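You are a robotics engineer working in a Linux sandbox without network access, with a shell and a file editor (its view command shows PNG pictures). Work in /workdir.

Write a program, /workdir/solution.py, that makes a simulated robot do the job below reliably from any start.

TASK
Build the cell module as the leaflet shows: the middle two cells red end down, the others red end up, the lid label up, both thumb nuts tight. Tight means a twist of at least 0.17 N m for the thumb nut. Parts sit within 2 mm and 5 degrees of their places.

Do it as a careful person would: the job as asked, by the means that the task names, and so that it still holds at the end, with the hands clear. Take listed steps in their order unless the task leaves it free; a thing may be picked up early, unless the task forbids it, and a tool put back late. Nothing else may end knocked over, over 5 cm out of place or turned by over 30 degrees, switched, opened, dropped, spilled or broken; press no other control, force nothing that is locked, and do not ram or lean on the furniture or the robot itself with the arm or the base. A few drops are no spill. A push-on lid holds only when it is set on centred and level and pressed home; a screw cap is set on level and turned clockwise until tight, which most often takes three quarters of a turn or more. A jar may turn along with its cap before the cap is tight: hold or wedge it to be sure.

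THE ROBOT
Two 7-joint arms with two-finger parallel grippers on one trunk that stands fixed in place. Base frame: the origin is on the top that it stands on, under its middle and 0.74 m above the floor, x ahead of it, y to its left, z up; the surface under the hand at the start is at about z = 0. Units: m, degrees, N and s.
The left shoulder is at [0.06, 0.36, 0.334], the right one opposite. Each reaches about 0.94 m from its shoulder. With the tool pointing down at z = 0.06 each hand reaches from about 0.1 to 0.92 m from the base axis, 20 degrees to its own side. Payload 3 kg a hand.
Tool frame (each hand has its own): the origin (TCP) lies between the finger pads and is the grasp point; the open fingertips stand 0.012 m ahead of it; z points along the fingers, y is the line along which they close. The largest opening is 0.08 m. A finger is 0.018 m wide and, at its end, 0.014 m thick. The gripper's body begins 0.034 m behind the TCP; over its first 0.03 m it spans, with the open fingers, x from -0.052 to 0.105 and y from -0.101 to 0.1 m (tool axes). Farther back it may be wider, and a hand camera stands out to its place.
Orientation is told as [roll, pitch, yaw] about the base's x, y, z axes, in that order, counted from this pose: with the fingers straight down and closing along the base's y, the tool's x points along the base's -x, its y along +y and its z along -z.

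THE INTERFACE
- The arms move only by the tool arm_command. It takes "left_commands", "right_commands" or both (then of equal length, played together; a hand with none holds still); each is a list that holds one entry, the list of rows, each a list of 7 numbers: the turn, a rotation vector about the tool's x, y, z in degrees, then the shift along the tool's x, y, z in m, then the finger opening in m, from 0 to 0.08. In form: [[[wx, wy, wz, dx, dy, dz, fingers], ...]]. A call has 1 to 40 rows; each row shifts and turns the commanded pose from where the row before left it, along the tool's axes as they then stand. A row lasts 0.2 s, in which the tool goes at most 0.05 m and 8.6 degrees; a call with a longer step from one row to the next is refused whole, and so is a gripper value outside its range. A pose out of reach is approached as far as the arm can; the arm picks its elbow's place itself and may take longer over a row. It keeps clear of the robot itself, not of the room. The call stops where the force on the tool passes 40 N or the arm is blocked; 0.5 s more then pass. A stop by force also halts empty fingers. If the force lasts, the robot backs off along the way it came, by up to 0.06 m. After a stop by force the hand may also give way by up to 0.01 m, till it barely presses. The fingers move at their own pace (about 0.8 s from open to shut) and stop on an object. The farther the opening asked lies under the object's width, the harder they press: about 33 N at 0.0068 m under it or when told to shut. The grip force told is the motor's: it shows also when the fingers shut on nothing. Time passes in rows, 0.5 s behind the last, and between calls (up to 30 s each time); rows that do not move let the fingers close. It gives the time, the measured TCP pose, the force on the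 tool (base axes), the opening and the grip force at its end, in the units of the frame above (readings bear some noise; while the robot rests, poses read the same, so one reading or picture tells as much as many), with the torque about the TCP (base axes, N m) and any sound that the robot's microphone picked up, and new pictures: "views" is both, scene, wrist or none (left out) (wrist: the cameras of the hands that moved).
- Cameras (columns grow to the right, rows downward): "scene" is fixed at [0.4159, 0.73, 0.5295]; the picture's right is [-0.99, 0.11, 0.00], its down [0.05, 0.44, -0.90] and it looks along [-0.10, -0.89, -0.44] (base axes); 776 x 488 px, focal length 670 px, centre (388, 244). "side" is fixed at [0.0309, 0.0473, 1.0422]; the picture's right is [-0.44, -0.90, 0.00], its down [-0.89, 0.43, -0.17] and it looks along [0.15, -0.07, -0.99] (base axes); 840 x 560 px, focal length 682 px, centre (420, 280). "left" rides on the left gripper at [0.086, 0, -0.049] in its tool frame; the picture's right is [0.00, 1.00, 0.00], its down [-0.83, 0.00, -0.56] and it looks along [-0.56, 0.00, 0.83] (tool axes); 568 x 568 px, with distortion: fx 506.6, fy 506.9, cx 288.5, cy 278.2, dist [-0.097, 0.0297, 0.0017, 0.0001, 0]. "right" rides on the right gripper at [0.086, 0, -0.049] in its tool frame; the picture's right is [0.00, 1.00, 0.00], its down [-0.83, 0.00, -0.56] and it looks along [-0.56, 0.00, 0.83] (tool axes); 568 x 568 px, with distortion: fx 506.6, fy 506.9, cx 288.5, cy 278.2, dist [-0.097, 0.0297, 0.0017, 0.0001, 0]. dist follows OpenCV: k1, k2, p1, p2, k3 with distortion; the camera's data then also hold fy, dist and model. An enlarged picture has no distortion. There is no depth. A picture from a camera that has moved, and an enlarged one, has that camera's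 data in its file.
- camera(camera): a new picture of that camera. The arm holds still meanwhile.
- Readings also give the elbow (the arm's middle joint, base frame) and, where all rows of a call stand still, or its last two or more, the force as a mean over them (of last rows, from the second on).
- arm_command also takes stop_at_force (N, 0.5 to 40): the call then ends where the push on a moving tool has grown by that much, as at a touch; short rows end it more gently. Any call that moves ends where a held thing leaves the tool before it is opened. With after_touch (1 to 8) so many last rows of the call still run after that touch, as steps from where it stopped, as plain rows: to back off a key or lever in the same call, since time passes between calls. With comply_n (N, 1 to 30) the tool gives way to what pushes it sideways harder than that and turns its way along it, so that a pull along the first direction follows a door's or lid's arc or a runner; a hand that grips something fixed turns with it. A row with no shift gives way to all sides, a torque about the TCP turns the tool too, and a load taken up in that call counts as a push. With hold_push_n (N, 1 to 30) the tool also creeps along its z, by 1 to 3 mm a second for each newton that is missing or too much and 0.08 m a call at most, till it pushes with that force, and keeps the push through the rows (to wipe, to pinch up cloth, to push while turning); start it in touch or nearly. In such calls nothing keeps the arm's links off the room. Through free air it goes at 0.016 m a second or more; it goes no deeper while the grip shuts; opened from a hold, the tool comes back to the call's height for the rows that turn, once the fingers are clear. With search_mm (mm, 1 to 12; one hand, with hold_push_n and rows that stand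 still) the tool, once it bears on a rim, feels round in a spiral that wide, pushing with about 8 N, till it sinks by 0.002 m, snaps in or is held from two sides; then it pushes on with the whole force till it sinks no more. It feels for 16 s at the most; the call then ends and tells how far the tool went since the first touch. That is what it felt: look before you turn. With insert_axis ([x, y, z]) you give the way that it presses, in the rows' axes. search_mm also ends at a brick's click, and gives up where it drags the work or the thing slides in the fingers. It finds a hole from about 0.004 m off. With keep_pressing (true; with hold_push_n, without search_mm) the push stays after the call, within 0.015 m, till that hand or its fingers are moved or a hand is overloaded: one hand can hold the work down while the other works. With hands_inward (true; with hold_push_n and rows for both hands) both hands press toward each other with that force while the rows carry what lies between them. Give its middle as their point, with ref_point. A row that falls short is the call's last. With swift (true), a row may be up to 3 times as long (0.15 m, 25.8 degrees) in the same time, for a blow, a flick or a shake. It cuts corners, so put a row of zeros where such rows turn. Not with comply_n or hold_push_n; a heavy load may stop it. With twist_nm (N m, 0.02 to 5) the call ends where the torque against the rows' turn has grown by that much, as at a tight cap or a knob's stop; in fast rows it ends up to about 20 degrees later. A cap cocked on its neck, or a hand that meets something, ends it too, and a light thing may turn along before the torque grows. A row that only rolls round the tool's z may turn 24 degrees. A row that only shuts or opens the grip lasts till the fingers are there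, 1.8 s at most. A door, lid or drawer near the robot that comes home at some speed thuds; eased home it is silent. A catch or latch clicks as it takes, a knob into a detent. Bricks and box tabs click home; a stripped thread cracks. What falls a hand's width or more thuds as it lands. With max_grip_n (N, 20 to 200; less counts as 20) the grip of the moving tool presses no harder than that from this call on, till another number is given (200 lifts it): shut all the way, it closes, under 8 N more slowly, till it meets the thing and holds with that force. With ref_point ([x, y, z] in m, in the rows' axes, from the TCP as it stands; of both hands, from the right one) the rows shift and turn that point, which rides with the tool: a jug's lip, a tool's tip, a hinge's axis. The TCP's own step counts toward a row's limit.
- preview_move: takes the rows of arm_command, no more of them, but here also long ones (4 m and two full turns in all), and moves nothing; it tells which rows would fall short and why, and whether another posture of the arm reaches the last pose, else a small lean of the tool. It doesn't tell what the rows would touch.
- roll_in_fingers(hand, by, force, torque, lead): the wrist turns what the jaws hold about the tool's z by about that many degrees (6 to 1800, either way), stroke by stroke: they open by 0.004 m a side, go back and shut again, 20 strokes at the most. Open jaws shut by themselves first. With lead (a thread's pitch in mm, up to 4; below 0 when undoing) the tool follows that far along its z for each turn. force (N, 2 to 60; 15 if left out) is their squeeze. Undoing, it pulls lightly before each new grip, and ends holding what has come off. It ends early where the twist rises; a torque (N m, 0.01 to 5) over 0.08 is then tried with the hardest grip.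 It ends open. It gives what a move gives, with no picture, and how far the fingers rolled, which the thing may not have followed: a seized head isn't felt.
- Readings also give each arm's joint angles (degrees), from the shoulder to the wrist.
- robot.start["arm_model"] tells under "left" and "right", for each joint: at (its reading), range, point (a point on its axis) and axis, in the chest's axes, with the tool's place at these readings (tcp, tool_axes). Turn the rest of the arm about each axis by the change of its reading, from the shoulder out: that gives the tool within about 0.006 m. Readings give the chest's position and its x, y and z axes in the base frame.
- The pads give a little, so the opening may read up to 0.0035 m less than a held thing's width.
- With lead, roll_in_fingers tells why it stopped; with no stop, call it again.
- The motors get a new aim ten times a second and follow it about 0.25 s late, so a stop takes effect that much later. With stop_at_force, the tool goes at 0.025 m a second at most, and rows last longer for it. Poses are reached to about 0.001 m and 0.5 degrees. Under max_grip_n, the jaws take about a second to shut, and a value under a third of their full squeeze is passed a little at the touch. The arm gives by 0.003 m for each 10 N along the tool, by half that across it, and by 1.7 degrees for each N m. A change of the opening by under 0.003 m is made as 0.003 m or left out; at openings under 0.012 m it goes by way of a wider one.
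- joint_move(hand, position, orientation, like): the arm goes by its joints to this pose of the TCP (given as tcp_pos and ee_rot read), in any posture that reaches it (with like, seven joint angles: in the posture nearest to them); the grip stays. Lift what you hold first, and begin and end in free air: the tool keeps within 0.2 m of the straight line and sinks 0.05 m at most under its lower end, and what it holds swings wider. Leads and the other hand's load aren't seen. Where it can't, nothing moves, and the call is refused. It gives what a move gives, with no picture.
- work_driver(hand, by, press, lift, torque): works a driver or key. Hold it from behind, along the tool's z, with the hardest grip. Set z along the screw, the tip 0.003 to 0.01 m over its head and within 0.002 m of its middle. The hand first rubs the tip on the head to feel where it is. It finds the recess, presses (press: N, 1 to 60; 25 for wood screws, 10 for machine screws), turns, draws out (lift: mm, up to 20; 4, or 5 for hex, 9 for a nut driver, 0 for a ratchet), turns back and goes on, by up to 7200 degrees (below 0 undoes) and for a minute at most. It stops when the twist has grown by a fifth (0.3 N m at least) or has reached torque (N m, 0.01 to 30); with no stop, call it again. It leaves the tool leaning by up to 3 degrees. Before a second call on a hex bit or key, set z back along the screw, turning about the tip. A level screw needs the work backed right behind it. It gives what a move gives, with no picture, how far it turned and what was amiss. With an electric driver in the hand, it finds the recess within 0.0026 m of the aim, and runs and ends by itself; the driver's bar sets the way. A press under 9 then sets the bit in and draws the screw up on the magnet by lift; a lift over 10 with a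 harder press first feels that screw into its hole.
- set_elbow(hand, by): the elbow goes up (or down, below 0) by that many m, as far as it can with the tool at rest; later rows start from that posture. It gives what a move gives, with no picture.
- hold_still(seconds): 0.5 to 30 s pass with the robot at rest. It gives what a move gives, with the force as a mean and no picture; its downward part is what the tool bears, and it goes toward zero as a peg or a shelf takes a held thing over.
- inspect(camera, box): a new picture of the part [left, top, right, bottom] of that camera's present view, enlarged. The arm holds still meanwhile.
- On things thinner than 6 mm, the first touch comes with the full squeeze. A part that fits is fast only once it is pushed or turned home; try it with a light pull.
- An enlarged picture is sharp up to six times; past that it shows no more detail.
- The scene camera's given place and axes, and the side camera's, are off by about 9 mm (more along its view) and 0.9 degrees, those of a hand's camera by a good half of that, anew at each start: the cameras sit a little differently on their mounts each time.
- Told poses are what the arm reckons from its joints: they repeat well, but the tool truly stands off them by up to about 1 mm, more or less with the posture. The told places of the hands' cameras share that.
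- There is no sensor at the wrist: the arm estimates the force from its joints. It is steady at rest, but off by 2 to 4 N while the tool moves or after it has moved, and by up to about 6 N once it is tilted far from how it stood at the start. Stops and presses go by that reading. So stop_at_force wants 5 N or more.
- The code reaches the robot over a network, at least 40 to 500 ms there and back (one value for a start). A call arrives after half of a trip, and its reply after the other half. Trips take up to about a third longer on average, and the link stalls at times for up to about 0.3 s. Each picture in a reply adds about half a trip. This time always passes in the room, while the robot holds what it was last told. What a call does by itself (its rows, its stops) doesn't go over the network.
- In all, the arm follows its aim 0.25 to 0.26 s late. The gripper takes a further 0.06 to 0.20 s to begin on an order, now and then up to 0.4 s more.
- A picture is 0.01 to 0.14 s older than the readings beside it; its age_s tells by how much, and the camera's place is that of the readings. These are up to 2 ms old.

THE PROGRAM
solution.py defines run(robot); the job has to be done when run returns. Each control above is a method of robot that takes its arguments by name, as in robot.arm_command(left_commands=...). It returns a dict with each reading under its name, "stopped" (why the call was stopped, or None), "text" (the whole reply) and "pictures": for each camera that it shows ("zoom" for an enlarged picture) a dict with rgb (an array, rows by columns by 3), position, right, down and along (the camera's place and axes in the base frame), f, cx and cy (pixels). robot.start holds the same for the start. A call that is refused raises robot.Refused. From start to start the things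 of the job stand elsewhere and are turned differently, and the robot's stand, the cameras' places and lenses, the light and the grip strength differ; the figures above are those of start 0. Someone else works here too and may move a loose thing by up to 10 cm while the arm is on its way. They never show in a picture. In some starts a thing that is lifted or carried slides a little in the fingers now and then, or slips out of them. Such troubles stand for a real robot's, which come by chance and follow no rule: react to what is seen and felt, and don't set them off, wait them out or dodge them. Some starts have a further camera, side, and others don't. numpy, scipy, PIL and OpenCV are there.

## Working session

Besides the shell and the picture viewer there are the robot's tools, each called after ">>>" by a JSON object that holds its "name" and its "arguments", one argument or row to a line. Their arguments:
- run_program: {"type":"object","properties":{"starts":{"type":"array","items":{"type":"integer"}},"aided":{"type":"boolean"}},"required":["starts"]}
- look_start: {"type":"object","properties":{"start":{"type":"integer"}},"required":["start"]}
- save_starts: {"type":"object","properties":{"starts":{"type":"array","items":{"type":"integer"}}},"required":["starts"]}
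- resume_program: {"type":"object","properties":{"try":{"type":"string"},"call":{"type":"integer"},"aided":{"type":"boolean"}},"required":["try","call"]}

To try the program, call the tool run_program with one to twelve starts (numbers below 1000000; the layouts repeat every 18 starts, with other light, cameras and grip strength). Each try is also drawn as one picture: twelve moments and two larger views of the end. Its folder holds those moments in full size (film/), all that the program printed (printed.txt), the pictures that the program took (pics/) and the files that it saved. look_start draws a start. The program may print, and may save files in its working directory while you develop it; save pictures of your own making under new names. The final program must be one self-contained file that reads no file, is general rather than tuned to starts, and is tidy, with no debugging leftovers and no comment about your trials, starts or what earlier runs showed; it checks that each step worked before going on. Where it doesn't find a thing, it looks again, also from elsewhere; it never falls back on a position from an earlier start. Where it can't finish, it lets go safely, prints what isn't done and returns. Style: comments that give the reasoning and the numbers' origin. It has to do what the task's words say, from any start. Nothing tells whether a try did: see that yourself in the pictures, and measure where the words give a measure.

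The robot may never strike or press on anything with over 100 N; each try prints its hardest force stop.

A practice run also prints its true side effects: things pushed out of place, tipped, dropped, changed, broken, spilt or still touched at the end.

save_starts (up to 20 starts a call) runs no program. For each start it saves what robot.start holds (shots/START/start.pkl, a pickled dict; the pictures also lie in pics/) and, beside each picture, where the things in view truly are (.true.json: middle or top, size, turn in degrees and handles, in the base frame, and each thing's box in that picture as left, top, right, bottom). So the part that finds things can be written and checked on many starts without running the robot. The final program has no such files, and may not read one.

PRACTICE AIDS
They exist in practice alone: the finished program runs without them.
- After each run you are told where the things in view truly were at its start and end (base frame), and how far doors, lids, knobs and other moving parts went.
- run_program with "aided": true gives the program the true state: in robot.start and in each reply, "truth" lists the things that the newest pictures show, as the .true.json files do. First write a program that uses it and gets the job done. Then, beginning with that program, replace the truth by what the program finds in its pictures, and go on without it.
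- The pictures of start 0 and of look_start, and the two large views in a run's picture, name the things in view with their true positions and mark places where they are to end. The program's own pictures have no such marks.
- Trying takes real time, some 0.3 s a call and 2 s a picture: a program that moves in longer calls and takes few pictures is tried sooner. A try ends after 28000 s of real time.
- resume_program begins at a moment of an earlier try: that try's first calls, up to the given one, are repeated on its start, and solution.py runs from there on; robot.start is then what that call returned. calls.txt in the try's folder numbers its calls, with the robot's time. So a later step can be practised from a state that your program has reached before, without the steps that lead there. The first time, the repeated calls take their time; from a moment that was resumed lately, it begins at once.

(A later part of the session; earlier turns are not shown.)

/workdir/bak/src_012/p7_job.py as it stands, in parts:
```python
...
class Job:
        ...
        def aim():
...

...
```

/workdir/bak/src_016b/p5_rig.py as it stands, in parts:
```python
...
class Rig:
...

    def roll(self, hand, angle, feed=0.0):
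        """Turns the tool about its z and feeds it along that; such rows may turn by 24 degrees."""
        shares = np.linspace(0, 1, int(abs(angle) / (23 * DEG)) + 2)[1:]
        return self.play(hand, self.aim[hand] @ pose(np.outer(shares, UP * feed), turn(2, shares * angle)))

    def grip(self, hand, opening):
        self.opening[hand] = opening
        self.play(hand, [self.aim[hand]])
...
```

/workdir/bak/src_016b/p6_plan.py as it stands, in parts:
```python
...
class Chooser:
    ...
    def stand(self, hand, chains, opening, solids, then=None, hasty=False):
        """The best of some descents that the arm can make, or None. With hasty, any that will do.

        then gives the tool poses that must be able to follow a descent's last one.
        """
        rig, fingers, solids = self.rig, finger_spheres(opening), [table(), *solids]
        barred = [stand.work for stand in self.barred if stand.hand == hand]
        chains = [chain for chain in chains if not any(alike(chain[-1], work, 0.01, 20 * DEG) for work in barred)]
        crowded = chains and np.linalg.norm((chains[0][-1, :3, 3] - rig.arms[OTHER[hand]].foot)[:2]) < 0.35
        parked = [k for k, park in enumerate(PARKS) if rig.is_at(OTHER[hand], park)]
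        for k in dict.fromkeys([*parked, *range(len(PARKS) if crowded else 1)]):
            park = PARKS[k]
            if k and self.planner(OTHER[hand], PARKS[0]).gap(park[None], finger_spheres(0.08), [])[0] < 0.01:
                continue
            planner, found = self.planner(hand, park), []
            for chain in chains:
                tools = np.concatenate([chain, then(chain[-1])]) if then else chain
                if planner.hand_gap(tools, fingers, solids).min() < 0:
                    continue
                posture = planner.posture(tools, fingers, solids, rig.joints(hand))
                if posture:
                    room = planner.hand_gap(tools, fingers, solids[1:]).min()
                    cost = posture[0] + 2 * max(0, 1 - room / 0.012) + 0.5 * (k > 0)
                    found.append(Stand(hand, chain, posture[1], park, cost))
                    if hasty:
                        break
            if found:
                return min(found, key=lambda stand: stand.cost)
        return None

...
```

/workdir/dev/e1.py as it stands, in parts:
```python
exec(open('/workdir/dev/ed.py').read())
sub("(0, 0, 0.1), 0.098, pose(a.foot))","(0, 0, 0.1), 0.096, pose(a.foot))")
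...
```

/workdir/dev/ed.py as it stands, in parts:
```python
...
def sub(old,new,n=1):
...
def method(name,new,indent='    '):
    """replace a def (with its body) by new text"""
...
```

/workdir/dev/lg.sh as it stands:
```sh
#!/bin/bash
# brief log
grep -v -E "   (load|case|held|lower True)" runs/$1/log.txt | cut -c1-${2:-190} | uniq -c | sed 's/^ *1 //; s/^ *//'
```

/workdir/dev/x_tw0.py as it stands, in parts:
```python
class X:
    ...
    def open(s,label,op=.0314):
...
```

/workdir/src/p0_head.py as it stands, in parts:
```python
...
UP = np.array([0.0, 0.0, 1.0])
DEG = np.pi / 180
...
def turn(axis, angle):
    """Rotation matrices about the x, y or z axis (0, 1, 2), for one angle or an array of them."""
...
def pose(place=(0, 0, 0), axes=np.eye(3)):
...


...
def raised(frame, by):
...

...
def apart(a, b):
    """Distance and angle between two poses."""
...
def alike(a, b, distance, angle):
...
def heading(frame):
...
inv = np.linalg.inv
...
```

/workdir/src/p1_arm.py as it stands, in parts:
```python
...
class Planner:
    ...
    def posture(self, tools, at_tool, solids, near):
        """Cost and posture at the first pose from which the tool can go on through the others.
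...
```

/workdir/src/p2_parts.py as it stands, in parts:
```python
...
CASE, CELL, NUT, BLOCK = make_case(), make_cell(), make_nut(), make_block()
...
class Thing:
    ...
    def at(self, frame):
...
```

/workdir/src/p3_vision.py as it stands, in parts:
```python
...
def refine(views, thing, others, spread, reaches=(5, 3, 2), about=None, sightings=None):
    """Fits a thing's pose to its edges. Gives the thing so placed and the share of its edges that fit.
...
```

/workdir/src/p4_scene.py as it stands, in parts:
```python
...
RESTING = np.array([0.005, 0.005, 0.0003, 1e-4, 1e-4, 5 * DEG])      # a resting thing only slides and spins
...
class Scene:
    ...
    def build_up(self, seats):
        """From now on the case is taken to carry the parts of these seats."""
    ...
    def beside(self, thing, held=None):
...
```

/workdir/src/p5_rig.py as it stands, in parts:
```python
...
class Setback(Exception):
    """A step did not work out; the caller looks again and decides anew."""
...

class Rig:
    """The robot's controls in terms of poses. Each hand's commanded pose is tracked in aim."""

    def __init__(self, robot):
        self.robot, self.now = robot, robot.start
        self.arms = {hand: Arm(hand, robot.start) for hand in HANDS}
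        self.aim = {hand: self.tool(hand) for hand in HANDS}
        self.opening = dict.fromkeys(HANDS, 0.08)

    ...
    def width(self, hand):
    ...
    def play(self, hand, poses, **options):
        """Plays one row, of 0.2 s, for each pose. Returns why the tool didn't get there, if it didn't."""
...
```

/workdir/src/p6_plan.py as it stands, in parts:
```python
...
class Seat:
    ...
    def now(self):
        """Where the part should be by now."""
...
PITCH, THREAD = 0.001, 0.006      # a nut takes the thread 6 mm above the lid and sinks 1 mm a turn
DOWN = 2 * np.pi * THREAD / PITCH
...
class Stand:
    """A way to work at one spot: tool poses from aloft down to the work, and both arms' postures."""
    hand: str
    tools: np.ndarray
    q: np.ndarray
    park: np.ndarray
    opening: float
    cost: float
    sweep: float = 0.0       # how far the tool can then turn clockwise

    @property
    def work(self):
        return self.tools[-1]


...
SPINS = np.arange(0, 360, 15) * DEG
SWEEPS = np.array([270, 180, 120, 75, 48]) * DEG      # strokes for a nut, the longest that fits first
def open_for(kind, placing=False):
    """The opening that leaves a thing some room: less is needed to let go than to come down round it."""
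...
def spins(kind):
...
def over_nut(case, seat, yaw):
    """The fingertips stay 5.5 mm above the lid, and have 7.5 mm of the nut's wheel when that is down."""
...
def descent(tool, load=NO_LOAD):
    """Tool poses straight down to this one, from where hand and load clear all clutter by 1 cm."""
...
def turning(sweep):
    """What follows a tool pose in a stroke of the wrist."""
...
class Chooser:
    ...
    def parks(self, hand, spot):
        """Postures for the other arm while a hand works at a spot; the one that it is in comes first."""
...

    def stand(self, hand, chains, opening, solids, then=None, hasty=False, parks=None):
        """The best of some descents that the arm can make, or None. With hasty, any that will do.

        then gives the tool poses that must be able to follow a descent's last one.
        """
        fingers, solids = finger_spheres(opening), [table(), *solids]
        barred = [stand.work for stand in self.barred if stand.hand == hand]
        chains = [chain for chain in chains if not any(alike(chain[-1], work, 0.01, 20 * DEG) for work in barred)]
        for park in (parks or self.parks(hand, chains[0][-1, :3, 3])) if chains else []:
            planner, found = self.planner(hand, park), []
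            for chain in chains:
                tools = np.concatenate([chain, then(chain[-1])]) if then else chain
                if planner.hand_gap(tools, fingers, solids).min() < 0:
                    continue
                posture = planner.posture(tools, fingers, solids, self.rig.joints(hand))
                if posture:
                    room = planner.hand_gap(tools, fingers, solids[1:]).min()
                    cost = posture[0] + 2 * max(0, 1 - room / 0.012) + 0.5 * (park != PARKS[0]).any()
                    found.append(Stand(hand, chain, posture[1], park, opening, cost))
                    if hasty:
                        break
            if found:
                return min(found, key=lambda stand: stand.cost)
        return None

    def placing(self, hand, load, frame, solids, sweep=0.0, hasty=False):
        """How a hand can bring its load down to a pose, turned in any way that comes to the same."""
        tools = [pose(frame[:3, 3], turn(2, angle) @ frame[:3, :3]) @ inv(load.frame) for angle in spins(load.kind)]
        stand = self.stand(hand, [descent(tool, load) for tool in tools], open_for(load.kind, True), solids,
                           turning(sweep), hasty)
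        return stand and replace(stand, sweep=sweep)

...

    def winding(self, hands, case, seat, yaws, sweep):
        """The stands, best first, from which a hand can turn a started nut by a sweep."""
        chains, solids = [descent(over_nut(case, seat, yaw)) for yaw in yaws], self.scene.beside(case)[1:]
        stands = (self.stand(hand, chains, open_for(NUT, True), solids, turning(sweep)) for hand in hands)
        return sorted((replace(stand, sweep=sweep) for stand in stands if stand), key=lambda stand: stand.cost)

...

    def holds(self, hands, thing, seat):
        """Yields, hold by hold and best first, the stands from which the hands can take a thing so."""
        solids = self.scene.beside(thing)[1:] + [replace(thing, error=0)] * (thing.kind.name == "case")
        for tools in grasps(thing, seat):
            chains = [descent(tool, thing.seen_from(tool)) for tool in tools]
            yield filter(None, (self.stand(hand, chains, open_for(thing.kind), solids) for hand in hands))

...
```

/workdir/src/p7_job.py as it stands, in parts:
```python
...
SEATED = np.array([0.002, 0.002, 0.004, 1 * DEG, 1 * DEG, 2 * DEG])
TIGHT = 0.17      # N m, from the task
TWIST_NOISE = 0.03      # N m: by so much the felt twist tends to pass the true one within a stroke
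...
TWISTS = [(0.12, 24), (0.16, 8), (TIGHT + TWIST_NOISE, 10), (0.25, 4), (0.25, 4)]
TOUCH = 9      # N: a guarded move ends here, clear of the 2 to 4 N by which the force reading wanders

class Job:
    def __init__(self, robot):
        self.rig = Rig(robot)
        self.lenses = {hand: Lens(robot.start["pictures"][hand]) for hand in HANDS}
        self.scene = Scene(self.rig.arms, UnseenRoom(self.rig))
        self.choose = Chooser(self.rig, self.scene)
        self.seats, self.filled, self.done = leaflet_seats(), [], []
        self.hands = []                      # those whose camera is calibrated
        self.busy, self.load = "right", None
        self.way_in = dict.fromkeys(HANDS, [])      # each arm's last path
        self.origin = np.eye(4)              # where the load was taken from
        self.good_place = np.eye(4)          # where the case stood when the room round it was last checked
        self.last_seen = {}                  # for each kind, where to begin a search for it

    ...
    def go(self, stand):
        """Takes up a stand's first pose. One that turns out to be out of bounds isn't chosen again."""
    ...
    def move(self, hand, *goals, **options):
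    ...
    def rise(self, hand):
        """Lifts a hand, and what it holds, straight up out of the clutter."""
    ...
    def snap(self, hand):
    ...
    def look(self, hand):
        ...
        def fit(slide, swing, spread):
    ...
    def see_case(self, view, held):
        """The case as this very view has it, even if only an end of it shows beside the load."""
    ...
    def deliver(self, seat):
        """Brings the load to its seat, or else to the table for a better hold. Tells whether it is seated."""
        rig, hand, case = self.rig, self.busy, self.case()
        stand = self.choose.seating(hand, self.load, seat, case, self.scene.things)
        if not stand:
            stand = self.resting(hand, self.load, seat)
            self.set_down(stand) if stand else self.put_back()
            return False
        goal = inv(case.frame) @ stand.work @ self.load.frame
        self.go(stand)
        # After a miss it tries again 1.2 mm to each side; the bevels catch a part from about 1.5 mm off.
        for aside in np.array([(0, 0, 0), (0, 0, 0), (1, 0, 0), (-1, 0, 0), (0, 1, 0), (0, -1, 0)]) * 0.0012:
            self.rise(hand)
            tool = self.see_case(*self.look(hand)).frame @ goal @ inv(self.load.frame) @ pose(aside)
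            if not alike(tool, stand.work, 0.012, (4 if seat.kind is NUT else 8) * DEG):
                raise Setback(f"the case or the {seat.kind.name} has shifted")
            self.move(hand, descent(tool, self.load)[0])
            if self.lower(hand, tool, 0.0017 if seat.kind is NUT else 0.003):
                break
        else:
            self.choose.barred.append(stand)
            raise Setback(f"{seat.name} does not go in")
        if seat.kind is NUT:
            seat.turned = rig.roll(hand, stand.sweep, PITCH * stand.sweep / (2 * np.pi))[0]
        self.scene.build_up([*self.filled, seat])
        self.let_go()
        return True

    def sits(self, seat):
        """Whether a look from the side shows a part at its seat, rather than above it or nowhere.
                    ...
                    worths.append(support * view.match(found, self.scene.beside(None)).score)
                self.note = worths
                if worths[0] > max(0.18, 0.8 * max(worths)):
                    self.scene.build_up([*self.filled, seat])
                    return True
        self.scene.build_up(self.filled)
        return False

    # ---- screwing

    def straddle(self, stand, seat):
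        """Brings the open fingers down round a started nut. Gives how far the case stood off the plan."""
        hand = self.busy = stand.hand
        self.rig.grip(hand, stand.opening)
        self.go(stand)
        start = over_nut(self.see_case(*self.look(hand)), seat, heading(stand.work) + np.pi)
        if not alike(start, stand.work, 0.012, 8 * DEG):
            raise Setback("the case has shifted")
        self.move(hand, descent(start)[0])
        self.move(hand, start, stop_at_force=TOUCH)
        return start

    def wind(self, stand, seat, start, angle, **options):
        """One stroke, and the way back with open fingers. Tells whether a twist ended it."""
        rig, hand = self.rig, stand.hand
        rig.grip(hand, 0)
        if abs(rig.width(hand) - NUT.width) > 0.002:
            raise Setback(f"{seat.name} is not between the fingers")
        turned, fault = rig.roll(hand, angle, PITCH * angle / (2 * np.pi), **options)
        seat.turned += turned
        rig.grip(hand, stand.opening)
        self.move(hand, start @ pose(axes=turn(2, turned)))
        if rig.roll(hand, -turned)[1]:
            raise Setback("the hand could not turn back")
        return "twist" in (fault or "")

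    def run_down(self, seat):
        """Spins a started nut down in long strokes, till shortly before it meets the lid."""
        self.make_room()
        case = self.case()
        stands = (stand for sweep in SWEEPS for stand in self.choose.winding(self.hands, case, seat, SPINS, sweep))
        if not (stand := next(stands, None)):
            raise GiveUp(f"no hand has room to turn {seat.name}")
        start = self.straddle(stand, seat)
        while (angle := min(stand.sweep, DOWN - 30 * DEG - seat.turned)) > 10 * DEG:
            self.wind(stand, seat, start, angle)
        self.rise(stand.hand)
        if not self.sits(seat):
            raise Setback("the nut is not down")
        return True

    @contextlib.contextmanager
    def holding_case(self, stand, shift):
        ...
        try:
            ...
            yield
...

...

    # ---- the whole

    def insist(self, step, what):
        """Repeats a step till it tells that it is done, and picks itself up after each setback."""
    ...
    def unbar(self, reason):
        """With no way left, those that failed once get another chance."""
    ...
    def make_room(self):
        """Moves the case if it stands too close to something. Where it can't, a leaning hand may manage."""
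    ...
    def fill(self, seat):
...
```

```bash
cd /workdir; cat > /tmp/e.py <<'E'
exec(open('/workdir/dev/ed.py').read())
s=open('/workdir/src/p7_job.py').read()
a=s.index('    # ---- screwing'); b=s.index('    # ---- the whole')
s=s[:a]+'''    # ---- screwing

    def wind(self, hand, seat, start, angle, press=0.0, force=FULL_GRIP):
        """One stroke, and the way back with open fingers. Gives how far the pads slid down the nut.

        press is the push on the nut, as a share of the grip force. The arm's give turns it into a way.
        """
        rig = self.rig
        self.move(hand, start)
        rig.grip(hand, 0, force)
        if abs(rig.width(hand) - NUT.width) > 0.002:
            raise Setback(f"{seat.name} is not between the fingers")
        self.strength = rig.now[hand + "_grip_force"]
        if press:
            self.move(hand, raised(start, -press * self.strength * GIVE))
        height = rig.tool(hand)[2, 3]
        rig.roll(hand, angle, PITCH * angle / (2 * np.pi))
        slide, seat.turned = height - rig.tool(hand)[2, 3], seat.turned + angle
        rig.grip(hand, open_for(NUT, True))
        self.move(hand, start @ pose(axes=turn(2, angle)))
        rig.roll(hand, -angle)
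        return slide

    def follow_spin(self, hand, seat):
        """Finds the case again after a stroke, and gives how far it has turned along with the nut."""
        view, case = self.snap(hand), self.case()
        before, post, others = case.frame, pose((case.frame @ seat.frame)[:3, 3]), self.scene.beside(case)
        self.scene.build_up(self.filled)
        guesses = (case.at(post @ pose(axes=turn(2, -a)) @ inv(post) @ before) for a in np.arange(0, 49, 4) * DEG)
        case.frame = max((refine([view], guess, others, RESTING, (12, 8, 4, 2)) for guess in guesses),
                         key=lambda fit: fit[1])[0].frame
        return apart(before, case.frame)[1]

    def tighten(self, seat):
        """Runs a started nut down in long strokes, then twists it in short ones as hard as can be.

        The pads slip round the nut at 0.009 N m for each N of grip, so at 0.18 N m or more. The case
        spins on the table at about that twist too, but holds 0.009 N m more for each N of push on it.
        """
        if not (stand := self.choose.winding(self.hands, self.case(), seat)):
            self.unbar(f"no hand has room to turn {seat.name}")
            return False
        hand = self.busy = stand.hand

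        def start():
            tool = over_nut(self.case(), seat, heading(stand.work) + np.pi)
            if not alike(tool, stand.work, 0.012, 8 * DEG):
                raise Setback("the case has shifted")
            return tool

        self.rig.grip(hand, open_for(NUT, True))
        self.go(stand)
        self.see_case(*self.look(hand))
        self.move(hand, descent(start())[0])
        self.move(hand, start(), stop_at_force=TOUCH)
        while (angle := min(stand.sweep, DOWN - 30 * DEG - seat.turned)) > 10 * DEG:
            self.wind(hand, seat, start(), angle)
        # Under a push, pads that slip round also slide down, by 2 mm or more; else by 0.7 mm at most.
        # With the lightest grip they slip before the case spins. A nut may have taken the thread late.
        slips = 0
        while slips < 2:
            if seat.turned > 2 * DOWN:
                self.take_off(stand, seat)
                raise Setback(f"{seat.name} does not take the thread")
            slips = slips + 1 if self.wind(hand, seat, start(), SWEEPS[-1], 1 / 3, LIGHT_GRIP) > 0.0013 else 0
        # The push uses up some of the pads' hold, so it is eased till the case begins to spin.
        # From 28 N of grip on, the first stroke already gives 0.22 N m.
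        self.follow_spin(hand, seat)
        for press in (1 / 3, 0.2, 0.15, 0.15, 0.1, 0.1):
            self.wind(hand, seat, start(), 40 * DEG, press)
            if self.follow_spin(hand, seat) > 4 * DEG or self.strength > 28:
                break
        self.rise(hand)
        return True

    def take_off(self, stand, seat):
        """Lifts a loose nut off its post."""
        self.filled.remove(seat)
        self.scene.build_up(self.filled)
        seat.turned = 0.0
        self.load = Thing(NUT, inv(self.rig.aim[stand.hand]) @ self.case().frame @ seat.now)
        self.rig.grip(stand.hand, 0)

'''+s[b:]
a=s.index('TIGHT = 0.17'); b=s.index('TOUCH = 9')
s=s[:a]+'''GIVE = 0.0004      # m for each N along the tool: 0.3 mm by the arm and a little by the pads
'''+s[b:]
open('/workdir/src/p7_job.py','w').write(s)
method('build','''
    def finish(self, seat):
        """Fills a seat, unless that is done, and tightens a nut."""
        if seat not in self.filled and not self.fill(seat):
            return False
        if seat.kind is NUT:
            self.make_room()
            if not self.tighten(seat):
                return False
            if not self.sits(seat):
                raise Setback("the nut is not down on the lid")
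        self.done.append(seat)
        return True

    def build(self):
        self.insist(self.survey, "looking round")
        for seat in self.seats:
            self.insist(lambda: self.finish(seat), seat.name)
''')
sub("""        self.last_seen = {} ""","""        self.strength = 0.0                  # the force of the last grip on a nut
        self.last_seen = {} """)
sub("seat.turned = rig.roll(hand, stand.sweep, PITCH * stand.sweep / (2 * np.pi))[0]","rig.roll(hand, stand.sweep, PITCH * stand.sweep / (2 * np.pi))\n            seat.turned = stand.sweep")
method('roll','''
    def roll(self, hand, angle, feed=0.0):
        """Turns the tool about its z and feeds it along that; such rows may turn by 24 degrees."""
        shares = np.linspace(0, 1, int(abs(angle) / (23 * DEG)) + 2)[1:]
        if fault := self.play(hand, self.aim[hand] @ pose(np.outer(shares, UP * feed), turn(2, shares * angle))):
            raise Setback(f"a turn was stopped: {fault}")
''')
method('grip','''
    def grip(self, hand, opening, force=FULL_GRIP):
        self.opening[hand] = opening
        self.play(hand, [self.aim[hand]], max_grip_n=force)
''')
sub("class Rig:","LIGHT_GRIP, FULL_GRIP = 20, 200      # N: the least and the most that the grip can be limited to\n\n\nclass Rig:")
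s=open('/workdir/src/p6_plan.py').read()
a=s.index('    def winding('); b=s.index('    def holds(')
s=s[:a]+'''    def winding(self, hands, case, seat):
        """How a hand can turn a started nut, in strokes as long as there is room for."""
        chains, solids = [descent(over_nut(case, seat, yaw)) for yaw in SPINS], self.scene.beside(case)[1:]
        for sweep in SWEEPS:
            stands = [self.stand(hand, chains, open_for(NUT, True), solids, turning(sweep)) for hand in hands]
            if any(stands):
                return replace(min(filter(None, stands), key=lambda stand: stand.cost), sweep=sweep)
        return None

'''+s[b:]
open('/workdir/src/p6_plan.py','w').write(s)
sub("hasty=False, parks=None):","hasty=False):")
sub("for park in (parks or self.parks(hand, chains[0][-1, :3, 3])) if chains else []:","for park in self.parks(hand, chains[0][-1, :3, 3]) if chains else []:")
sub("    opening: float\n    cost","    cost")
sub("Stand(hand, chain, posture[1], park, opening, cost)","Stand(hand, chain, posture[1], park, cost)")
E
python3 /tmp/e.py; diff bak/src_016b/p1* src/p1*; cat src/p1*; cat dev/lib.py
```

```text
182c182
<     """Finds postures and joint paths for one arm while the other one stands still."""
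---
>     """Finds postures and joint paths for one arm while the other one keeps to one posture or a few."""
187c187,188
<         self.other = other.spheres(other_q, finger_spheres(0.08))[:2]
---
>         centres, radii, _ = other.spheres(np.atleast_2d(other_q), finger_spheres(0.08))
>         self.other = centres.reshape(-1, 3), np.tile(radii, len(centres))


# ---------------------------------------------------------------- the arms' kinematics and shape

# Modified Denavit-Hartenberg rows (a, d, alpha) that reproduce robot.start["arm_model"].
LINKS = [(0, 0.333, 0), (0, 0, -90), (0, 0.316, 90), (0.0825, 0, 90), (-0.0825, 0.384, -90),
         (0, 0, 90), (0.088, 0, 90)]
LINK_STEPS = [pose((a, 0, 0), turn(0, alpha * DEG)) @ pose((0, 0, d)) for a, d, alpha in LINKS]
TOOL_STEP = pose((0, 0, 0.207), turn(2, 135 * DEG))
# The readings count some joints the other way round and two of them from another zero.
JOINT_SIGNS = {"left": np.array([-1, 1, -1, -1, -1, -1, -1]), "right": np.array([1, 1, 1, -1, 1, -1, 1])}
JOINT_ZEROS = np.array([0, 0, 0, 0, 0, 180, 45])


def beads(a, b, radius, count):
    """A row of spheres (x, y, z, radius) from a to b."""
    return [(*p, radius) for p in np.linspace(a, b, count)]


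# Spheres round each link in its own frame, from the shoulder to the tool (which the seventh link
# rides with). The hand's follow the task's figures and the pictures of it.
LINK_SPHERES = [np.array(s, float) for s in (
    [(0, 0, -0.19, 0.062), (0, 0, -0.13, 0.062), (0, -0.04, -0.07, 0.06), (0, -0.07, 0, 0.06)],
    [(0, 0, 0.07, 0.06), (0, 0, 0, 0.06), (0, -0.07, 0.035, 0.06), (0, -0.13, 0, 0.06), (0, -0.18, 0, 0.06)],
    [(0, 0, -0.09, 0.06), (0.035, 0.03, -0.045, 0.06), (0.0825, 0.055, 0, 0.06)],
    [(0, 0, 0, 0.06), (0, 0, 0.055, 0.06), (-0.045, 0.04, 0.03, 0.06), (-0.0825, 0.1, 0, 0.06)],
    [(0, 0, -0.22, 0.06), (0, 0.035, -0.18, 0.055), (0, 0.07, -0.13, 0.043), (0, 0.085, -0.07, 0.043),
     (0, 0.08, 0, 0.055), (0, 0.03, 0, 0.052)],
    [(0, 0, 0.005, 0.052), (0.045, 0.005, 0, 0.052), (0.088, 0.04, 0, 0.048), (0.088, -0.015, 0, 0.05)])]
HAND_SPHERES = np.array(
    [(0, 0, -0.135, 0.05), (-0.012, -0.07, -0.122, 0.028), (0.012, -0.07, -0.122, 0.028)]
    + beads((0, -0.084, -0.054), (0, 0.084, -0.054), 0.022, 9)
    + beads((0, -0.08, -0.08), (0, 0.08, -0.08), 0.027, 7)
    + beads((0, -0.075, -0.1), (0, 0.075, -0.1), 0.03, 5)
    + beads((-0.036, -0.025, -0.058), (-0.036, 0.025, -0.058), 0.02, 3)
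    + beads((0.035, 0, -0.083), (0.07, 0, -0.064), 0.011, 3) + [(0.086, 0, -0.053, 0.024)])


def finger_spheres(opening):
    """Fingers 18 mm wide and 14 mm thick whose tips stand 12 mm ahead of the TCP."""
    out = []
    for side in (-1, 1):
        y = side * (opening / 2 + 0.007)
        for x in (-0.003, 0.003):
            out += beads((x, y, 0.005), (x, y, -0.006), 0.007, 2)
        out += beads((0, y + side * 0.006, -0.016), (0, y + side * 0.009, -0.03), 0.011, 2)
    return np.array(out)


class Arm:
    """Joint angles are kept in the links' own counting, in radians, one posture to a row."""

    def __init__(self, hand, start):
        model = start["arm_model"][hand]
        self.signs = JOINT_SIGNS[hand]
        self.shoulder = np.add(start["chest position"], model["point"][0])
        self.foot = self.shoulder - UP * LINKS[0][1]
        # The left arm is the right one's mirror image; these axes are the links' sideways ones.
        self.mirror = np.ones((7, 3))
        if hand == "left":
            self.mirror[np.arange(7), [1, 2, 1, 2, 1, 2, 1]] = -1
        self.low, self.high = np.sort(self.joints(np.transpose(model["range"])), axis=0)

    def joints(self, reading):
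        return (self.signs * np.asarray(reading) + JOINT_ZEROS) * DEG

    def reading(self, q):
        return (q / DEG - JOINT_ZEROS) * self.signs

    def frames(self, q):
        """The poses of the first six links and of the tool."""
        out, frame = [], pose(self.foot)
        for step, angle in zip(LINK_STEPS, np.moveaxis(q, -1, 0)):
            frame = frame @ step @ pose(axes=turn(2, angle))
            out.append(frame)
        return out[:6] + [frame @ TOOL_STEP]

    def spheres(self, q, at_tool):
        """Centres for each posture, radii, and the link that each sphere belongs to."""
        shapes = [shape * (*mirror, 1) for shape, mirror in zip(LINK_SPHERES + [HAND_SPHERES], self.mirror)]
        shapes[6] = np.vstack([shapes[6], at_tool])
        centres = [apply(frame, shape[:, :3]) for frame, shape in zip(self.frames(q), shapes)]
        return (np.concatenate(centres, -2), np.concatenate([shape[:, 3] for shape in shapes]),
                np.repeat(np.arange(7), [len(shape) for shape in shapes]))

    def solve(self, tools, last):
        """All postures for tool poses and angles of the last joint: shape (..., 4, 7), NaN if none.

        With the last joint given, the wrist's centre is known. Its distance from the shoulder sets
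        the elbow, the shoulder's direction sets joints 5 and 6, and what is left are Euler angles.
        """
        sixth = tools @ inv(TOOL_STEP) @ pose(axes=turn(2, -last)) @ inv(LINK_STEPS[6])
        axes = sixth[..., :3, :3]
        seen = np.einsum("...ji,...j->...i", axes, self.shoulder - sixth[..., :3, 3])
        side, upper, fore = LINKS[3][0], LINKS[2][1], LINKS[4][1]
        a, b = np.hypot(side, upper), np.hypot(side, fore)
        out = []
        with np.errstate(invalid="ignore"):
            inner = np.arccos((a * a + b * b - (seen ** 2).sum(-1)) / (2 * a * b))
            q4 = inner + np.arctan2(upper, side) + np.arctan2(fore, side) - 2 * np.pi
            across = side - side * np.cos(q4) - upper * np.sin(q4)
            along = side * np.sin(q4) - upper * np.cos(q4) - fore
            bend = np.arcsin(seen[..., 2] / across)
        for q5 in (bend, np.pi - bend):
            q6 = np.arctan2(along, across * np.cos(q5)) - np.arctan2(seen[..., 1], seen[..., 0])
            third = axes
            for i, angle in ((5, q6), (4, q5), (3, q4)):
                third = third @ turn(2, -angle) @ LINK_STEPS[i][:3, :3].T
            for sign in (1, -1):
                out.append(np.stack([np.arctan2(sign * third[..., 1, 2], sign * third[..., 0, 2]),
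                                     sign * np.arccos(np.clip(third[..., 2, 2], -1, 1)),
                                     np.arctan2(sign * third[..., 2, 1], -sign * third[..., 2, 0]),
                                     q4, q5, q6, last + 0 * q4], -1))
        middle = (self.low + self.high) / 2
        return (np.stack(out, -2) - middle + np.pi) % (2 * np.pi) - np.pi + middle

    def slack(self, q):
        """The angle to the nearest joint limit."""
        return np.nan_to_num(np.minimum(q - self.low, self.high - q).min(-1), nan=-1)

    def follow(self, q, tool):
        """The postures that the least joint motion leads to from q, for a tool pose close by."""
        for _ in range(3):
            frames = np.stack(self.frames(q), 1)
            axes, now = frames[..., :3, 2], frames[:, -1]
            levers = now[:, None, :3, 3] - frames[..., :3, 3]
            slopes = np.concatenate([np.cross(axes, levers), axes], -1)
            twist = Rotation.from_matrix(tool[:3, :3] @ np.swapaxes(now[:, :3, :3], 1, 2)).as_rotvec()
            miss = np.hstack([tool[:3, 3] - now[:, :3, 3], twist])
            normal = np.swapaxes(slopes, 1, 2) @ slopes + 1e-5 * np.eye(6)
            q = q + (slopes @ np.linalg.solve(normal, miss[..., None]))[..., 0]
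        return q


# ---------------------------------------------------------------- the room, and ways through it

@dataclass
class Solid:
    """A box with rounded-on padding; with no size along some axes it is a rod or a ball."""
    frame: np.ndarray
    half: np.ndarray
    pad: float = 0.0

    def __post_init__(self):
        self.into = inv(self.frame)

    def distance(self, points):
        out = np.abs(points @ self.into[:3, :3].T + self.into[:3, 3]) - self.half
        return np.sqrt((np.maximum(out, 0) ** 2).sum(-1)) - self.pad


def box(low, high, pad=0.0, frame=np.eye(4)):
    return Solid(frame @ pose(np.add(low, high) / 2), np.subtract(high, low) / 2, pad)


def table(height=0.0):
    return box((-3, -3, -1), (3, 3, height))


def least_gap(solids, centres, radii):
    flat = centres.reshape(-1, 3)
    nearest = np.full(len(flat), 1.0)
    for solid in solids:
        nearest = np.minimum(nearest, solid.distance(flat))
    return (nearest.reshape(centres.shape[:-1]) - radii).min(-1)


# The trunk, measured in the pictures: its round foot, the bracket on it, the mast and the head.
TRUNK = [box((-0.02, -0.02, 0), (0.02, 0.02, 0.03), 0.025),
         box((-0.095, -0.03, 0.06), (0.075, 0.03, 0.095)),
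         box((0, 0, 0), (0, 0, 0.8), 0.02, pose((0, 0, 0.09), turn(1, -12.3 * DEG))),
         box((-0.22, -0.09, 0.84), (-0.07, 0.09, 1.0))]
CLUTTER = 0.115      # all loose things lie lower: the posts, the tallest, reach 0.1025
# Kept free round the links and round the hand's body; then toward the robot's body and its other arm,
# where the arm's own control would halt or refuse a move.
ARM_PAD, HAND_PAD, SELF_PAD, OTHER_PAD = 0.02, 0.003, 0.008, 0.017
JOINT_SLACK = 3 * DEG
DICE = np.random.default_rng(0)


class Planner:
    """Finds postures and joint paths for one arm while the other one keeps to one posture or a few."""

    def __init__(self, arm, other, other_q, furniture):
        # Nothing is known of what is behind the robot, so the arms stay out of there.
        self.arm, self.furniture = arm, [*furniture, box((-3, -3, -1), (-0.3, 3, 3))]
        centres, radii, _ = other.spheres(np.atleast_2d(other_q), finger_spheres(0.08))
        self.other = centres.reshape(-1, 3), np.tile(radii, len(centres))
        self.body = TRUNK + [box((-0.04, 0, 0), (0, 0, 0.1), 0.096, pose(a.foot)) for a in (arm, other)]

    def room_gap(self, centres, radii, pads, solids):
        return np.minimum(least_gap(self.body, centres, radii) - SELF_PAD,
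                          least_gap(self.furniture + solids, centres, radii + pads))

    def other_gap(self, centres, radii):
        nearest = (cdist(centres.reshape(-1, 3), self.other[0]) - self.other[1]).min(1)
        return (nearest.reshape(centres.shape[:-1]) - radii).min(-1) - OTHER_PAD

    def hand_gap(self, tools, at_tool, solids):
        """Room left round the hand alone, which needs no posture to be known."""
        shape = np.vstack([HAND_SPHERES * (*self.arm.mirror[6], 1), at_tool])
        pads = HAND_PAD * (np.arange(len(shape)) < len(HAND_SPHERES))
        centres = apply(tools, shape[:, :3])
        return np.minimum(self.room_gap(centres, shape[:, 3], pads, solids), self.other_gap(centres, shape[:, 3]))

    def gap(self, q, at_tool, solids):
        """Room left round the links and the hand, for each posture; below 0 means too close."""
        centres, radii, link = self.arm.spheres(q, at_tool)
        pads = np.where(link < 6, ARM_PAD, HAND_PAD)
        pads[len(pads) - len(at_tool):] = 0
        moving = link >= 2
        # Links that are three joints apart can meet, and so can the hand and the forearm's thick end.
        thick = np.isin(np.arange(len(link)), np.flatnonzero(link == 4)[:3])
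        i, j = np.nonzero((link[:, None] - link >= 3) | (link == 6)[:, None] & thick)
        to_self = np.linalg.norm(centres[:, i] - centres[:, j], axis=-1) - radii[i] - radii[j] - SELF_PAD
        return np.min([to_self.min(1), self.other_gap(centres, radii),
                       self.room_gap(centres[:, moving], radii[moving], pads[moving], solids)], 0)

    def posture(self, tools, at_tool, solids, near):
        """Cost and posture at the first pose from which the tool can go on through the others.

        The first pose is where a journey ends, so it has to clear all clutter. None if there is none.
        """
        arm = self.arm
        q = arm.solve(tools[0], np.arange(arm.low[6], arm.high[6], 3 * DEG)).reshape(-1, 7)
        # From a wrist that is turned right over, the arm's own control may find no way back.
        q = q[(arm.slack(q) > JOINT_SLACK) & (np.abs(q[:, 4]) < 110 * DEG)]
        if not len(q):
            return None
        chain = [q]
        for tool in tools[1:]:
            chain.append(arm.follow(chain[-1], tool))
        chain = np.stack(chain, 1)
        slack = arm.slack(chain).min(1)
        # The arm is at ease with the elbow over the line from shoulder to wrist, far from its limits.
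        cost = (0.5 * np.abs(q[:, 2]) + 0.5 * np.abs(q[:, 4]) + 0.15 * np.abs(q - near).sum(1)
                + np.maximum(0, 1 - slack / (25 * DEG)) * 1.5 + np.abs(np.diff(chain, axis=1)).max((1, 2), initial=0))
        reached = np.abs(arm.frames(chain[:, -1])[-1] - tools[-1]).max((1, 2)) < 1e-3
        order = [i for i in np.argsort(cost) if slack[i] > JOINT_SLACK and reached[i]]
        for batch in (order[:6], order[6::2]):
            if batch:
                gap = self.gap(chain[batch].reshape(-1, 7), at_tool, solids).reshape(len(batch), -1).min(1)
                aloft = self.gap(q[batch], at_tool, [table(CLUTTER)])
                total = np.where(np.minimum(gap, aloft) >= 0, cost[batch], np.inf)
                if np.isfinite(total.min()):
                    return total.min(), q[batch[total.argmin()]]
        return None

    def route(self, start, goal, at_tool, plain=True):
        """Postures from start to goal that are joined by free straight joint moves, or None.

        Plain ways and wide berths are tried first. Near its ends a path may be as tight as the ends are.
        """
        ends = np.array([start, goal])
        for berth, search in ((0.025, False), (0.01, False), (0.02, True), (0, False), (0.008, True), (0, True)):
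            solids = [table(CLUTTER - berth)]
            at_ends = self.gap(ends, at_tool, solids)

            def free_part(a, b):
                steps = np.linspace(a, b, int(np.abs(b - a).max() / (3 * DEG)) + 2)
                eased = (at_ends + 0.04 * np.abs(steps[:, None] - ends).max(2)).min(1)
                blocked = np.flatnonzero(self.gap(steps, at_tool, solids) < np.minimum(berth, eased) - 0.004)
                return (b, True) if not len(blocked) else (steps[max(0, blocked[0] - 3)], False)

            paths = [self.explore(start, goal, free_part)] if search else self.arches(start, goal) if plain else []
            for path in paths:
                if path and (search or all(free_part(a, b)[1] for a, b in zip(path, path[1:]))):
                    return path
        return None

    def arches(self, start, goal):
        """The plain ways: straight on, over a raised midpoint, or up, across and down."""
        yield [start, goal]
        vias = np.array([start, (start + goal) / 2, goal])
        for _ in range(5):
            vias = np.vstack([self.arm.follow(q[None], raised(self.arm.frames(q)[-1], 0.04)) for q in vias])
            for chosen in ([1], [0], [2], [0, 2]):
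                if self.arm.slack(vias[chosen]).min() > JOINT_SLACK:
                    yield [start, *vias[chosen], goal]

    def explore(self, start, goal, free_part):
        """Two random trees grow toward each other; the path found is then pulled taut."""

        def grow(tree, toward):
            branch = min(tree, key=lambda b: np.abs(b[-1] - toward).sum())
            end, arrived = free_part(branch[-1], toward)
            tree.append(branch + [end])
            return tree[-1], arrived

        trees, found = ([[start]], [[goal]]), []
        for i in range(250):
            sample = np.clip(start + DICE.random() * (goal - start) + DICE.normal(0, 0.2 + i / 200, 7),
                             self.arm.low + JOINT_SLACK, self.arm.high - JOINT_SLACK)
            one = grow(trees[i % 2], sample)[0]
            two, arrived = grow(trees[1 - i % 2], one[-1])
            if arrived:
                found = one + two[-2::-1] if i % 2 == 0 else two + one[-2::-1]
                break
        path = found[:1]
        while len(found) > 1:
            ahead = next(k for k in range(len(found) - 1, 0, -1) if k == 1 or free_part(found[0], found[k])[1])
            found = found[ahead:]
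            path.append(found[0])
        for share, k in itertools.product((0.5, 0.5, 0.25, 0.25, 0.12), range(1, len(path) - 1)):
            for joints in (slice(0, 2), slice(2, 4), slice(4, 7)):
                nearer = path[k].copy()
                nearer[joints] += share * ((path[k - 1] + path[k + 1]) / 2 - path[k])[joints]
                if free_part(path[k - 1], nearer)[1] and free_part(nearer, path[k + 1])[1]:
                    path[k] = nearer
        return path
import glob
exec(compile(''.join(open(f).read() for f in sorted(glob.glob('/workdir/src/p*.py'))),'ALL','exec'))
import pickle,json,sys,time
np.set_printoptions(precision=3,suppress=True,linewidth=200)
def start(k): return pickle.load(open(f'/workdir/shots/{k}/start.pkl','rb'))
def truth(k):
    out={}
    for f in glob.glob(f'/workdir/shots/{k}/pics/*.true.json'):
        d=json.load(open(f)); d=d if isinstance(d,list) else d.get('things',d.get('truth'))
        for t in d: out[(t['name'],tuple(t['centre']))]=t
    return list(out.values())
def load(path):
    D=pickle.load(open(path,'rb')); L={}
    for d in D:
        if d['pic']['rgb'].ndim<3: d['pic']['rgb']=cv2.imdecode(d['pic']['rgb'],1)
        if d['h'] not in L: L[d['h']]=Lens(d['pic'])
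        d['v']=View(d['pic'],d['tool'],d['opening'],L[d['h']])
    return D,L
KINDS={'cell case':CASE,'battery cell':CELL,'thumb nut':NUT,'contact plate':PLATE,'module lid':LID,'cell block':BLOCK}
def true_thing(t):
    k=KINDS[t['name']]; c=np.array(t['centre'],float); R=turn(2,t['yaw']*DEG)
    if k is CELL: return Thing(k,pose(c,R@turn(0,t['tilt']*DEG)))
    c[2]=t['foot_top_z'][0]
    return Thing(k,pose(c,R))
def true_things(T): return [true_thing(t) for t in T if t['name'] in KINDS]
def mont(ims,cols=5,s=1.0,name='/workdir/v/m.png'):
    ims=[cv2.resize(np.ascontiguousarray(i),None,fx=s,fy=s,interpolation=cv2.INTER_AREA) for i in ims]
    while len(ims)%cols: ims.append(ims[0]*0)
    cv2.imwrite(name,np.vstack([np.hstack(ims[i:i+cols]) for i in range(0,len(ims),cols)])[:,:,::-1])
def draw(v,things,im=None,s=1,col=(255,255,0)):
    im=cv2.resize((255*(v.rgb/255.)**.7).astype(np.uint8),None,fx=s,fy=s) if im is None else im
    for t in things:
        own,_=t.outline(v.eye); P=apply(t.frame,own); w=P-v.eye
        ok=np.minimum(t.cast(v.eye,unit(w))[0]+.0025,v.depth(unit(w),[o for o in things if o is not t])+.001)>np.linalg.norm(w,axis=1)
        for u in v.project(P[ok]): cv2.circle(im,tuple(np.round((u+.5)*s-.5).astype(int)),1 if s>1 else 0,col,-1)
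    return im
PAL=np.array([(200,170,120),(150,90,160),(0,170,0),(255,0,0),(255,130,0),(255,255,0),(0,0,0),(220,220,255),(0,0,255)],np.uint8)
def balanced(path):
    D,L=load(path)
    for h in L: L[h].balance([d['v'] for d in D if d['h']==h and d['tag']=='pan'])
    return D,L
PAL=np.array([(200,170,120),(0,170,0),(255,0,0),(255,130,0),(255,255,0),(90,90,120),(0,0,255)],np.uint8)
def nm(t): return t.kind.name+('' if t.kind is not CELL else 'U' if t.frame[2,2]>.9 else 'D' if t.frame[2,2]<-.9 else 'L')
def nearest(t,TT):
    c=[o for o in TT if nm(o)==nm(t)]
    o=min(c,key=lambda o:np.linalg.norm(o.place-t.place),default=None)
    return (o,np.linalg.norm(o.place-t.place)) if o else (None,9)
BYNAME={k.name:k for k in (CASE,CELL,NUT,BLOCK,PLATE,LID)}
def assembled(nb):
    k=CASE
    for s in leaflet_seats():
        if len(k.bodies)>=nb: break
        k=k.carrying(s.kind,s.frame)
    return k
def replay(run):
    D,L=balanced(f'/workdir/runs/{run}/data.pkl')
    for h in L: L[h].fix=D[-1]['fix'][h]
    for d in D:
        d['v'].aim(); d['T']=[Thing(assembled(d['nb']) if n=='case' else BYNAME[n],f,e,t) for n,f,e,t in d['things']]
        d['L']=d['load'] and Thing(BYNAME[d['load'][0]],d['load'][1])
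    return D,L
def bright(v): return (255*(v.rgb/255.)**.7).astype(np.uint8)
def crop(im,c,r,s=1):
    c=np.clip(np.round(c).astype(int),r,np.array(im.shape[1::-1])//s-r); return im[(c[1]-r)*s:(c[1]+r)*s,(c[0]-r)*s:(c[0]+r)*s]
```

```bash
cd /workdir; cp bak/src_016b/p1* src/; cat dev/m3.py; for s in 24 18 30 27; do echo == $s; dev/lg.sh 016_start$s 170 | tail -n 24 | grep -v "wound\|sits.*True"; done
```

```text
exec(open('/workdir/dev/mock.py').read().replace("__name__=='__main__'","0"))
k=int(sys.argv[1]); name=sys.argv[2]
j=go(k); ch=j.choose; th=j.scene.all(name)[0]; seat=j.seats[len(j.done)]
solids=[table(),*j.scene.beside(th)[1:]]; fing=finger_spheres(open_for(th.kind))
for n,tools in enumerate(grasps(th,seat)):
    row=[]
    for hand in HANDS:
        for tool in tools[:2]:
            chain=descent(tool,th.seen_from(tool)); pl=ch.planner(hand,PARKS[0])
            shape=np.vstack([HAND_SPHERES*(*pl.arm.mirror[6],1),fing]); c=apply(chain,shape[:,:3]); r=shape[:,3]
            row.append('%s[b%.0f f%.0f s%.0f o%.0f]'%(hand[0],1e3*(least_gap(pl.body,c,r).min()-SELF_PAD),1e3*least_gap(pl.furniture,c,r).min(),1e3*least_gap(solids,c,r).min(),1e3*pl.other_gap(c,r).min()))
    t=tools[0]
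    if n in (0,1,5,8,20,30): _p(n,'off %.0f lean %.0f'%(th.seen_from(t).place[0]*1e3,np.arcsin(t[2,0])/DEG),*row)
== 24
[977|252]   stroke 270/270 sum 540 z 111.5 Fz -0.3 Tz 0.12 +0.01
[986|252]   stroke 270/270 sum 810 z 111.3 Fz 0.4 Tz 0.09 +0.09
[995|252]   stroke 270/270 sum 1080 z 111.5 Fz -1.1 Tz 0.19 +0.01
[1004|252]   stroke 270/270 sum 1350 z 111.2 Fz -1.5 Tz 0.15 -0.05
[1013|252]   stroke 270/270 sum 1620 z 111.5 Fz -0.5 Tz 0.16 -0.14
[1022|252]   stroke 190/190 sum 1890 z 112.0 Fz 1.5 Tz 0.07 -0.03
[1028|253]   stroke 40/40 sum 2080 z 110.0 Fz 6.9 Tz 0.04 +0.03
[1035|253]   stroke 40/40 sum 2120 z 110.5 Fz 9.4 Tz 0.18 -0.10
[1041|253]   stroke 40/40 sum 2160 z 109.3 Fz 5.5 Tz 0.14 -0.03
[1048|253]   stroke 40/40 sum 2200 z 107.9 Fz 1.8 Tz 0.10 +0.26
Giving up: no hand can take a part for nut 2.
Not done: nut 2.
[1082|273] end 76
== 18
[132|45] survey ['right', 'left'] block(230,138) case(132,-39) cellD(214,84) cellD(244,191) cellU(205,134) cellU(254,143) cellU(256,-24) cellU(66,199) lid(258,-277) nut(3
[132|51] DRAG case (150.0,-50.0) 8 -> 68
[132|51] PICK case (131.6,-39.4,-0.2) left yaw 98 lean -0 q[20, 40, -104, -150, 50, 126, 184] hold (-0.0,-49.0,75.0) #18
[191|53] PICK cellD (244.2,191.2,41.0) right yaw 75 lean 0 q[66, 16, 5, -120, -2, 136, 43] hold (0.0,-0.0,28.0) #20
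[240|60] PICK cellD (214.4,84.3,41.0) left yaw -45 lean 0 q[-44, -28, -21, -169, -15, 142, 40] hold (0.0,-0.0,28.0) #23
[292|67] PICK cellU (256.3,-23.2,34.9) left yaw 120 lean 0 q[-56, -6, -7, -150, -1, 144, 223] hold (0.0,-0.0,28.0) #26
[331|71] PICK cellU (205.2,133.9,41.1) right yaw 60 lean 0 q[78, 7, -5, -134, 1, 140, 58] hold (0.0,0.0,28.0) #29
right a move was stopped: stopped (right hand): the held thing left the tool; the commanded pose [45, -34, 37, -156, 24, 125, 12] [31, -44, 55, -169, 48, 129, -17]
cell 4: a move was stopped: stopped (right hand): the held thing left the tool; the commanded pose is now the measured one; trying again
[363|71] DROP cell tool (115.0,0.7,269.0) from (205.6,133.5,41.0) now (94.0,39.0,11.0) t90
[366|72] PICK cellU (254.5,142.9,40.9) right yaw 105 lean 0 q[63, 10, 6, -129, -2, 139, 10] hold (-0.0,0.0,28.0) #30
[412|76] PICK cellU (66.1,200.2,35.1) right yaw 90 lean 0 CANDLE q[83, 13, 7, -124, -2, 138, 46] hold (0.0,0.0,28.0) #33
Giving up: no hand can take a part for cell 6.
Not done: cell 6, the plate, the lid, nut 1, nut 2.
[504|130] end 36
== 30
[506|118] PICK cellU (118.7,260.3,35.1) right yaw -60 lean 60 CANDLE q[44, 23, 39, -123, 109, 154, 79] hold (-24.2,0.0,14.0) #38
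it fell short
cell 6: the fingers met something on the way to the cell; trying again
[522|165] PICK cellU (118.3,260.3,35.0) left yaw -60 lean 60 q[-56, -17, -4, -167, -1, 90, 46] hold (-24.2,0.0,14.0) #39
it fell short
cell 6: the fingers met something on the way to the cell; trying again
[566|167] PICK cellU (118.7,260.4,35.0) right yaw -60 lean 60 CANDLE q[44, 23, 39, -123, 109, 154, 79] hold (-24.2,0.0,14.0) #40
it fell short
cell 6: the fingers met something on the way to the cell; trying again
[582|215] PICK cellU (118.2,260.5,35.0) left yaw -60 lean 60 q[-56, -17, -4, -167, -1, 90, 46] hold (-24.2,0.0,14.0) #41
it fell short
cell 6: the fingers met something on the way to the cell; trying again
[626|216] PICK cellU (118.7,260.3,35.0) right yaw -60 lean 60 CANDLE q[44, 23, 39, -123, 109, 154, 79] hold (-24.2,0.0,14.0) #42
it fell short
cell 6: the fingers met something on the way to the cell; trying again
[642|263] PICK cellU (118.3,260.2,35.0) left yaw -60 lean 60 q[-56, -17, -4, -167, -1, 90, 46] hold (-24.2,-0.0,14.0) #43
it fell short
cell 6: the fingers met something on the way to the cell; trying again
[688|265] PICK cellU (118.9,260.3,35.0) right yaw -60 lean 60 CANDLE q[44, 23, 39, -123, 109, 154, 79] hold (-24.2,0.0,14.0) #44
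it fell short
cell 6: the fingers met something on the way to the cell; trying again
Giving up: cell 6 failed again and again.
Not done: cell 6, the plate, the lid, nut 1, nut 2.
[709|265] end 45
== 27
[213|52] PICK cellD (354.8,211.6,41.0) right yaw -135 lean 0 q[60, 26, 4, -105, -2, 131, -116] hold (0.0,0.0,28.0) #21
[252|60] PICK cellU (349.2,162.1,41.0) right yaw -150 lean 0 q[61, 19, 0, -116, 0, 135, -104] hold (0.0,-0.0,28.0) #24
[290|63] PICK cellU (194.3,189.3,34.9) right yaw 180 lean 0 q[77, 14, -1, -123, 0, 137, -59] hold (0.0,0.0,28.0) #27
[325|68] PICK cellU (278.6,-32.9,34.9) right yaw -165 lean 0 q[52, -12, 5, -156, 2, 145, -95] hold (0.0,0.0,28.0) #30
[368|73] PICK cellU (299.7,167.5,41.0) right yaw -120 lean 0 q[71, 16, -6, -120, 2, 136, -131] hold (0.0,0.0,28.0) #33
[401|77] PICK plate (265.2,-186.6,-0.2) left yaw -79 lean 10 q[-68, 26, -2, -112, 3, 127, 52] hold (-2.6,0.0,14.7) #36
['stopped in row 2 (left hand): the held thing left the tool; the commanded pose is now the measured one']
the plate: the plate is not in the fingers; trying again
[437|79] DROP plate tool (127.2,85.0,118.5) from (265.6,-186.6,-0.3) now (128.0,84.0,78.0) t0
2       path right 4
path right 6
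path right 5
4 the plate: no free way was found; trying again
path right 7
path right 6
2       path left 4
Giving up: no case was found.
Not done: the plate, the lid, nut 1, nut 2.
[1088|312] end 83
```

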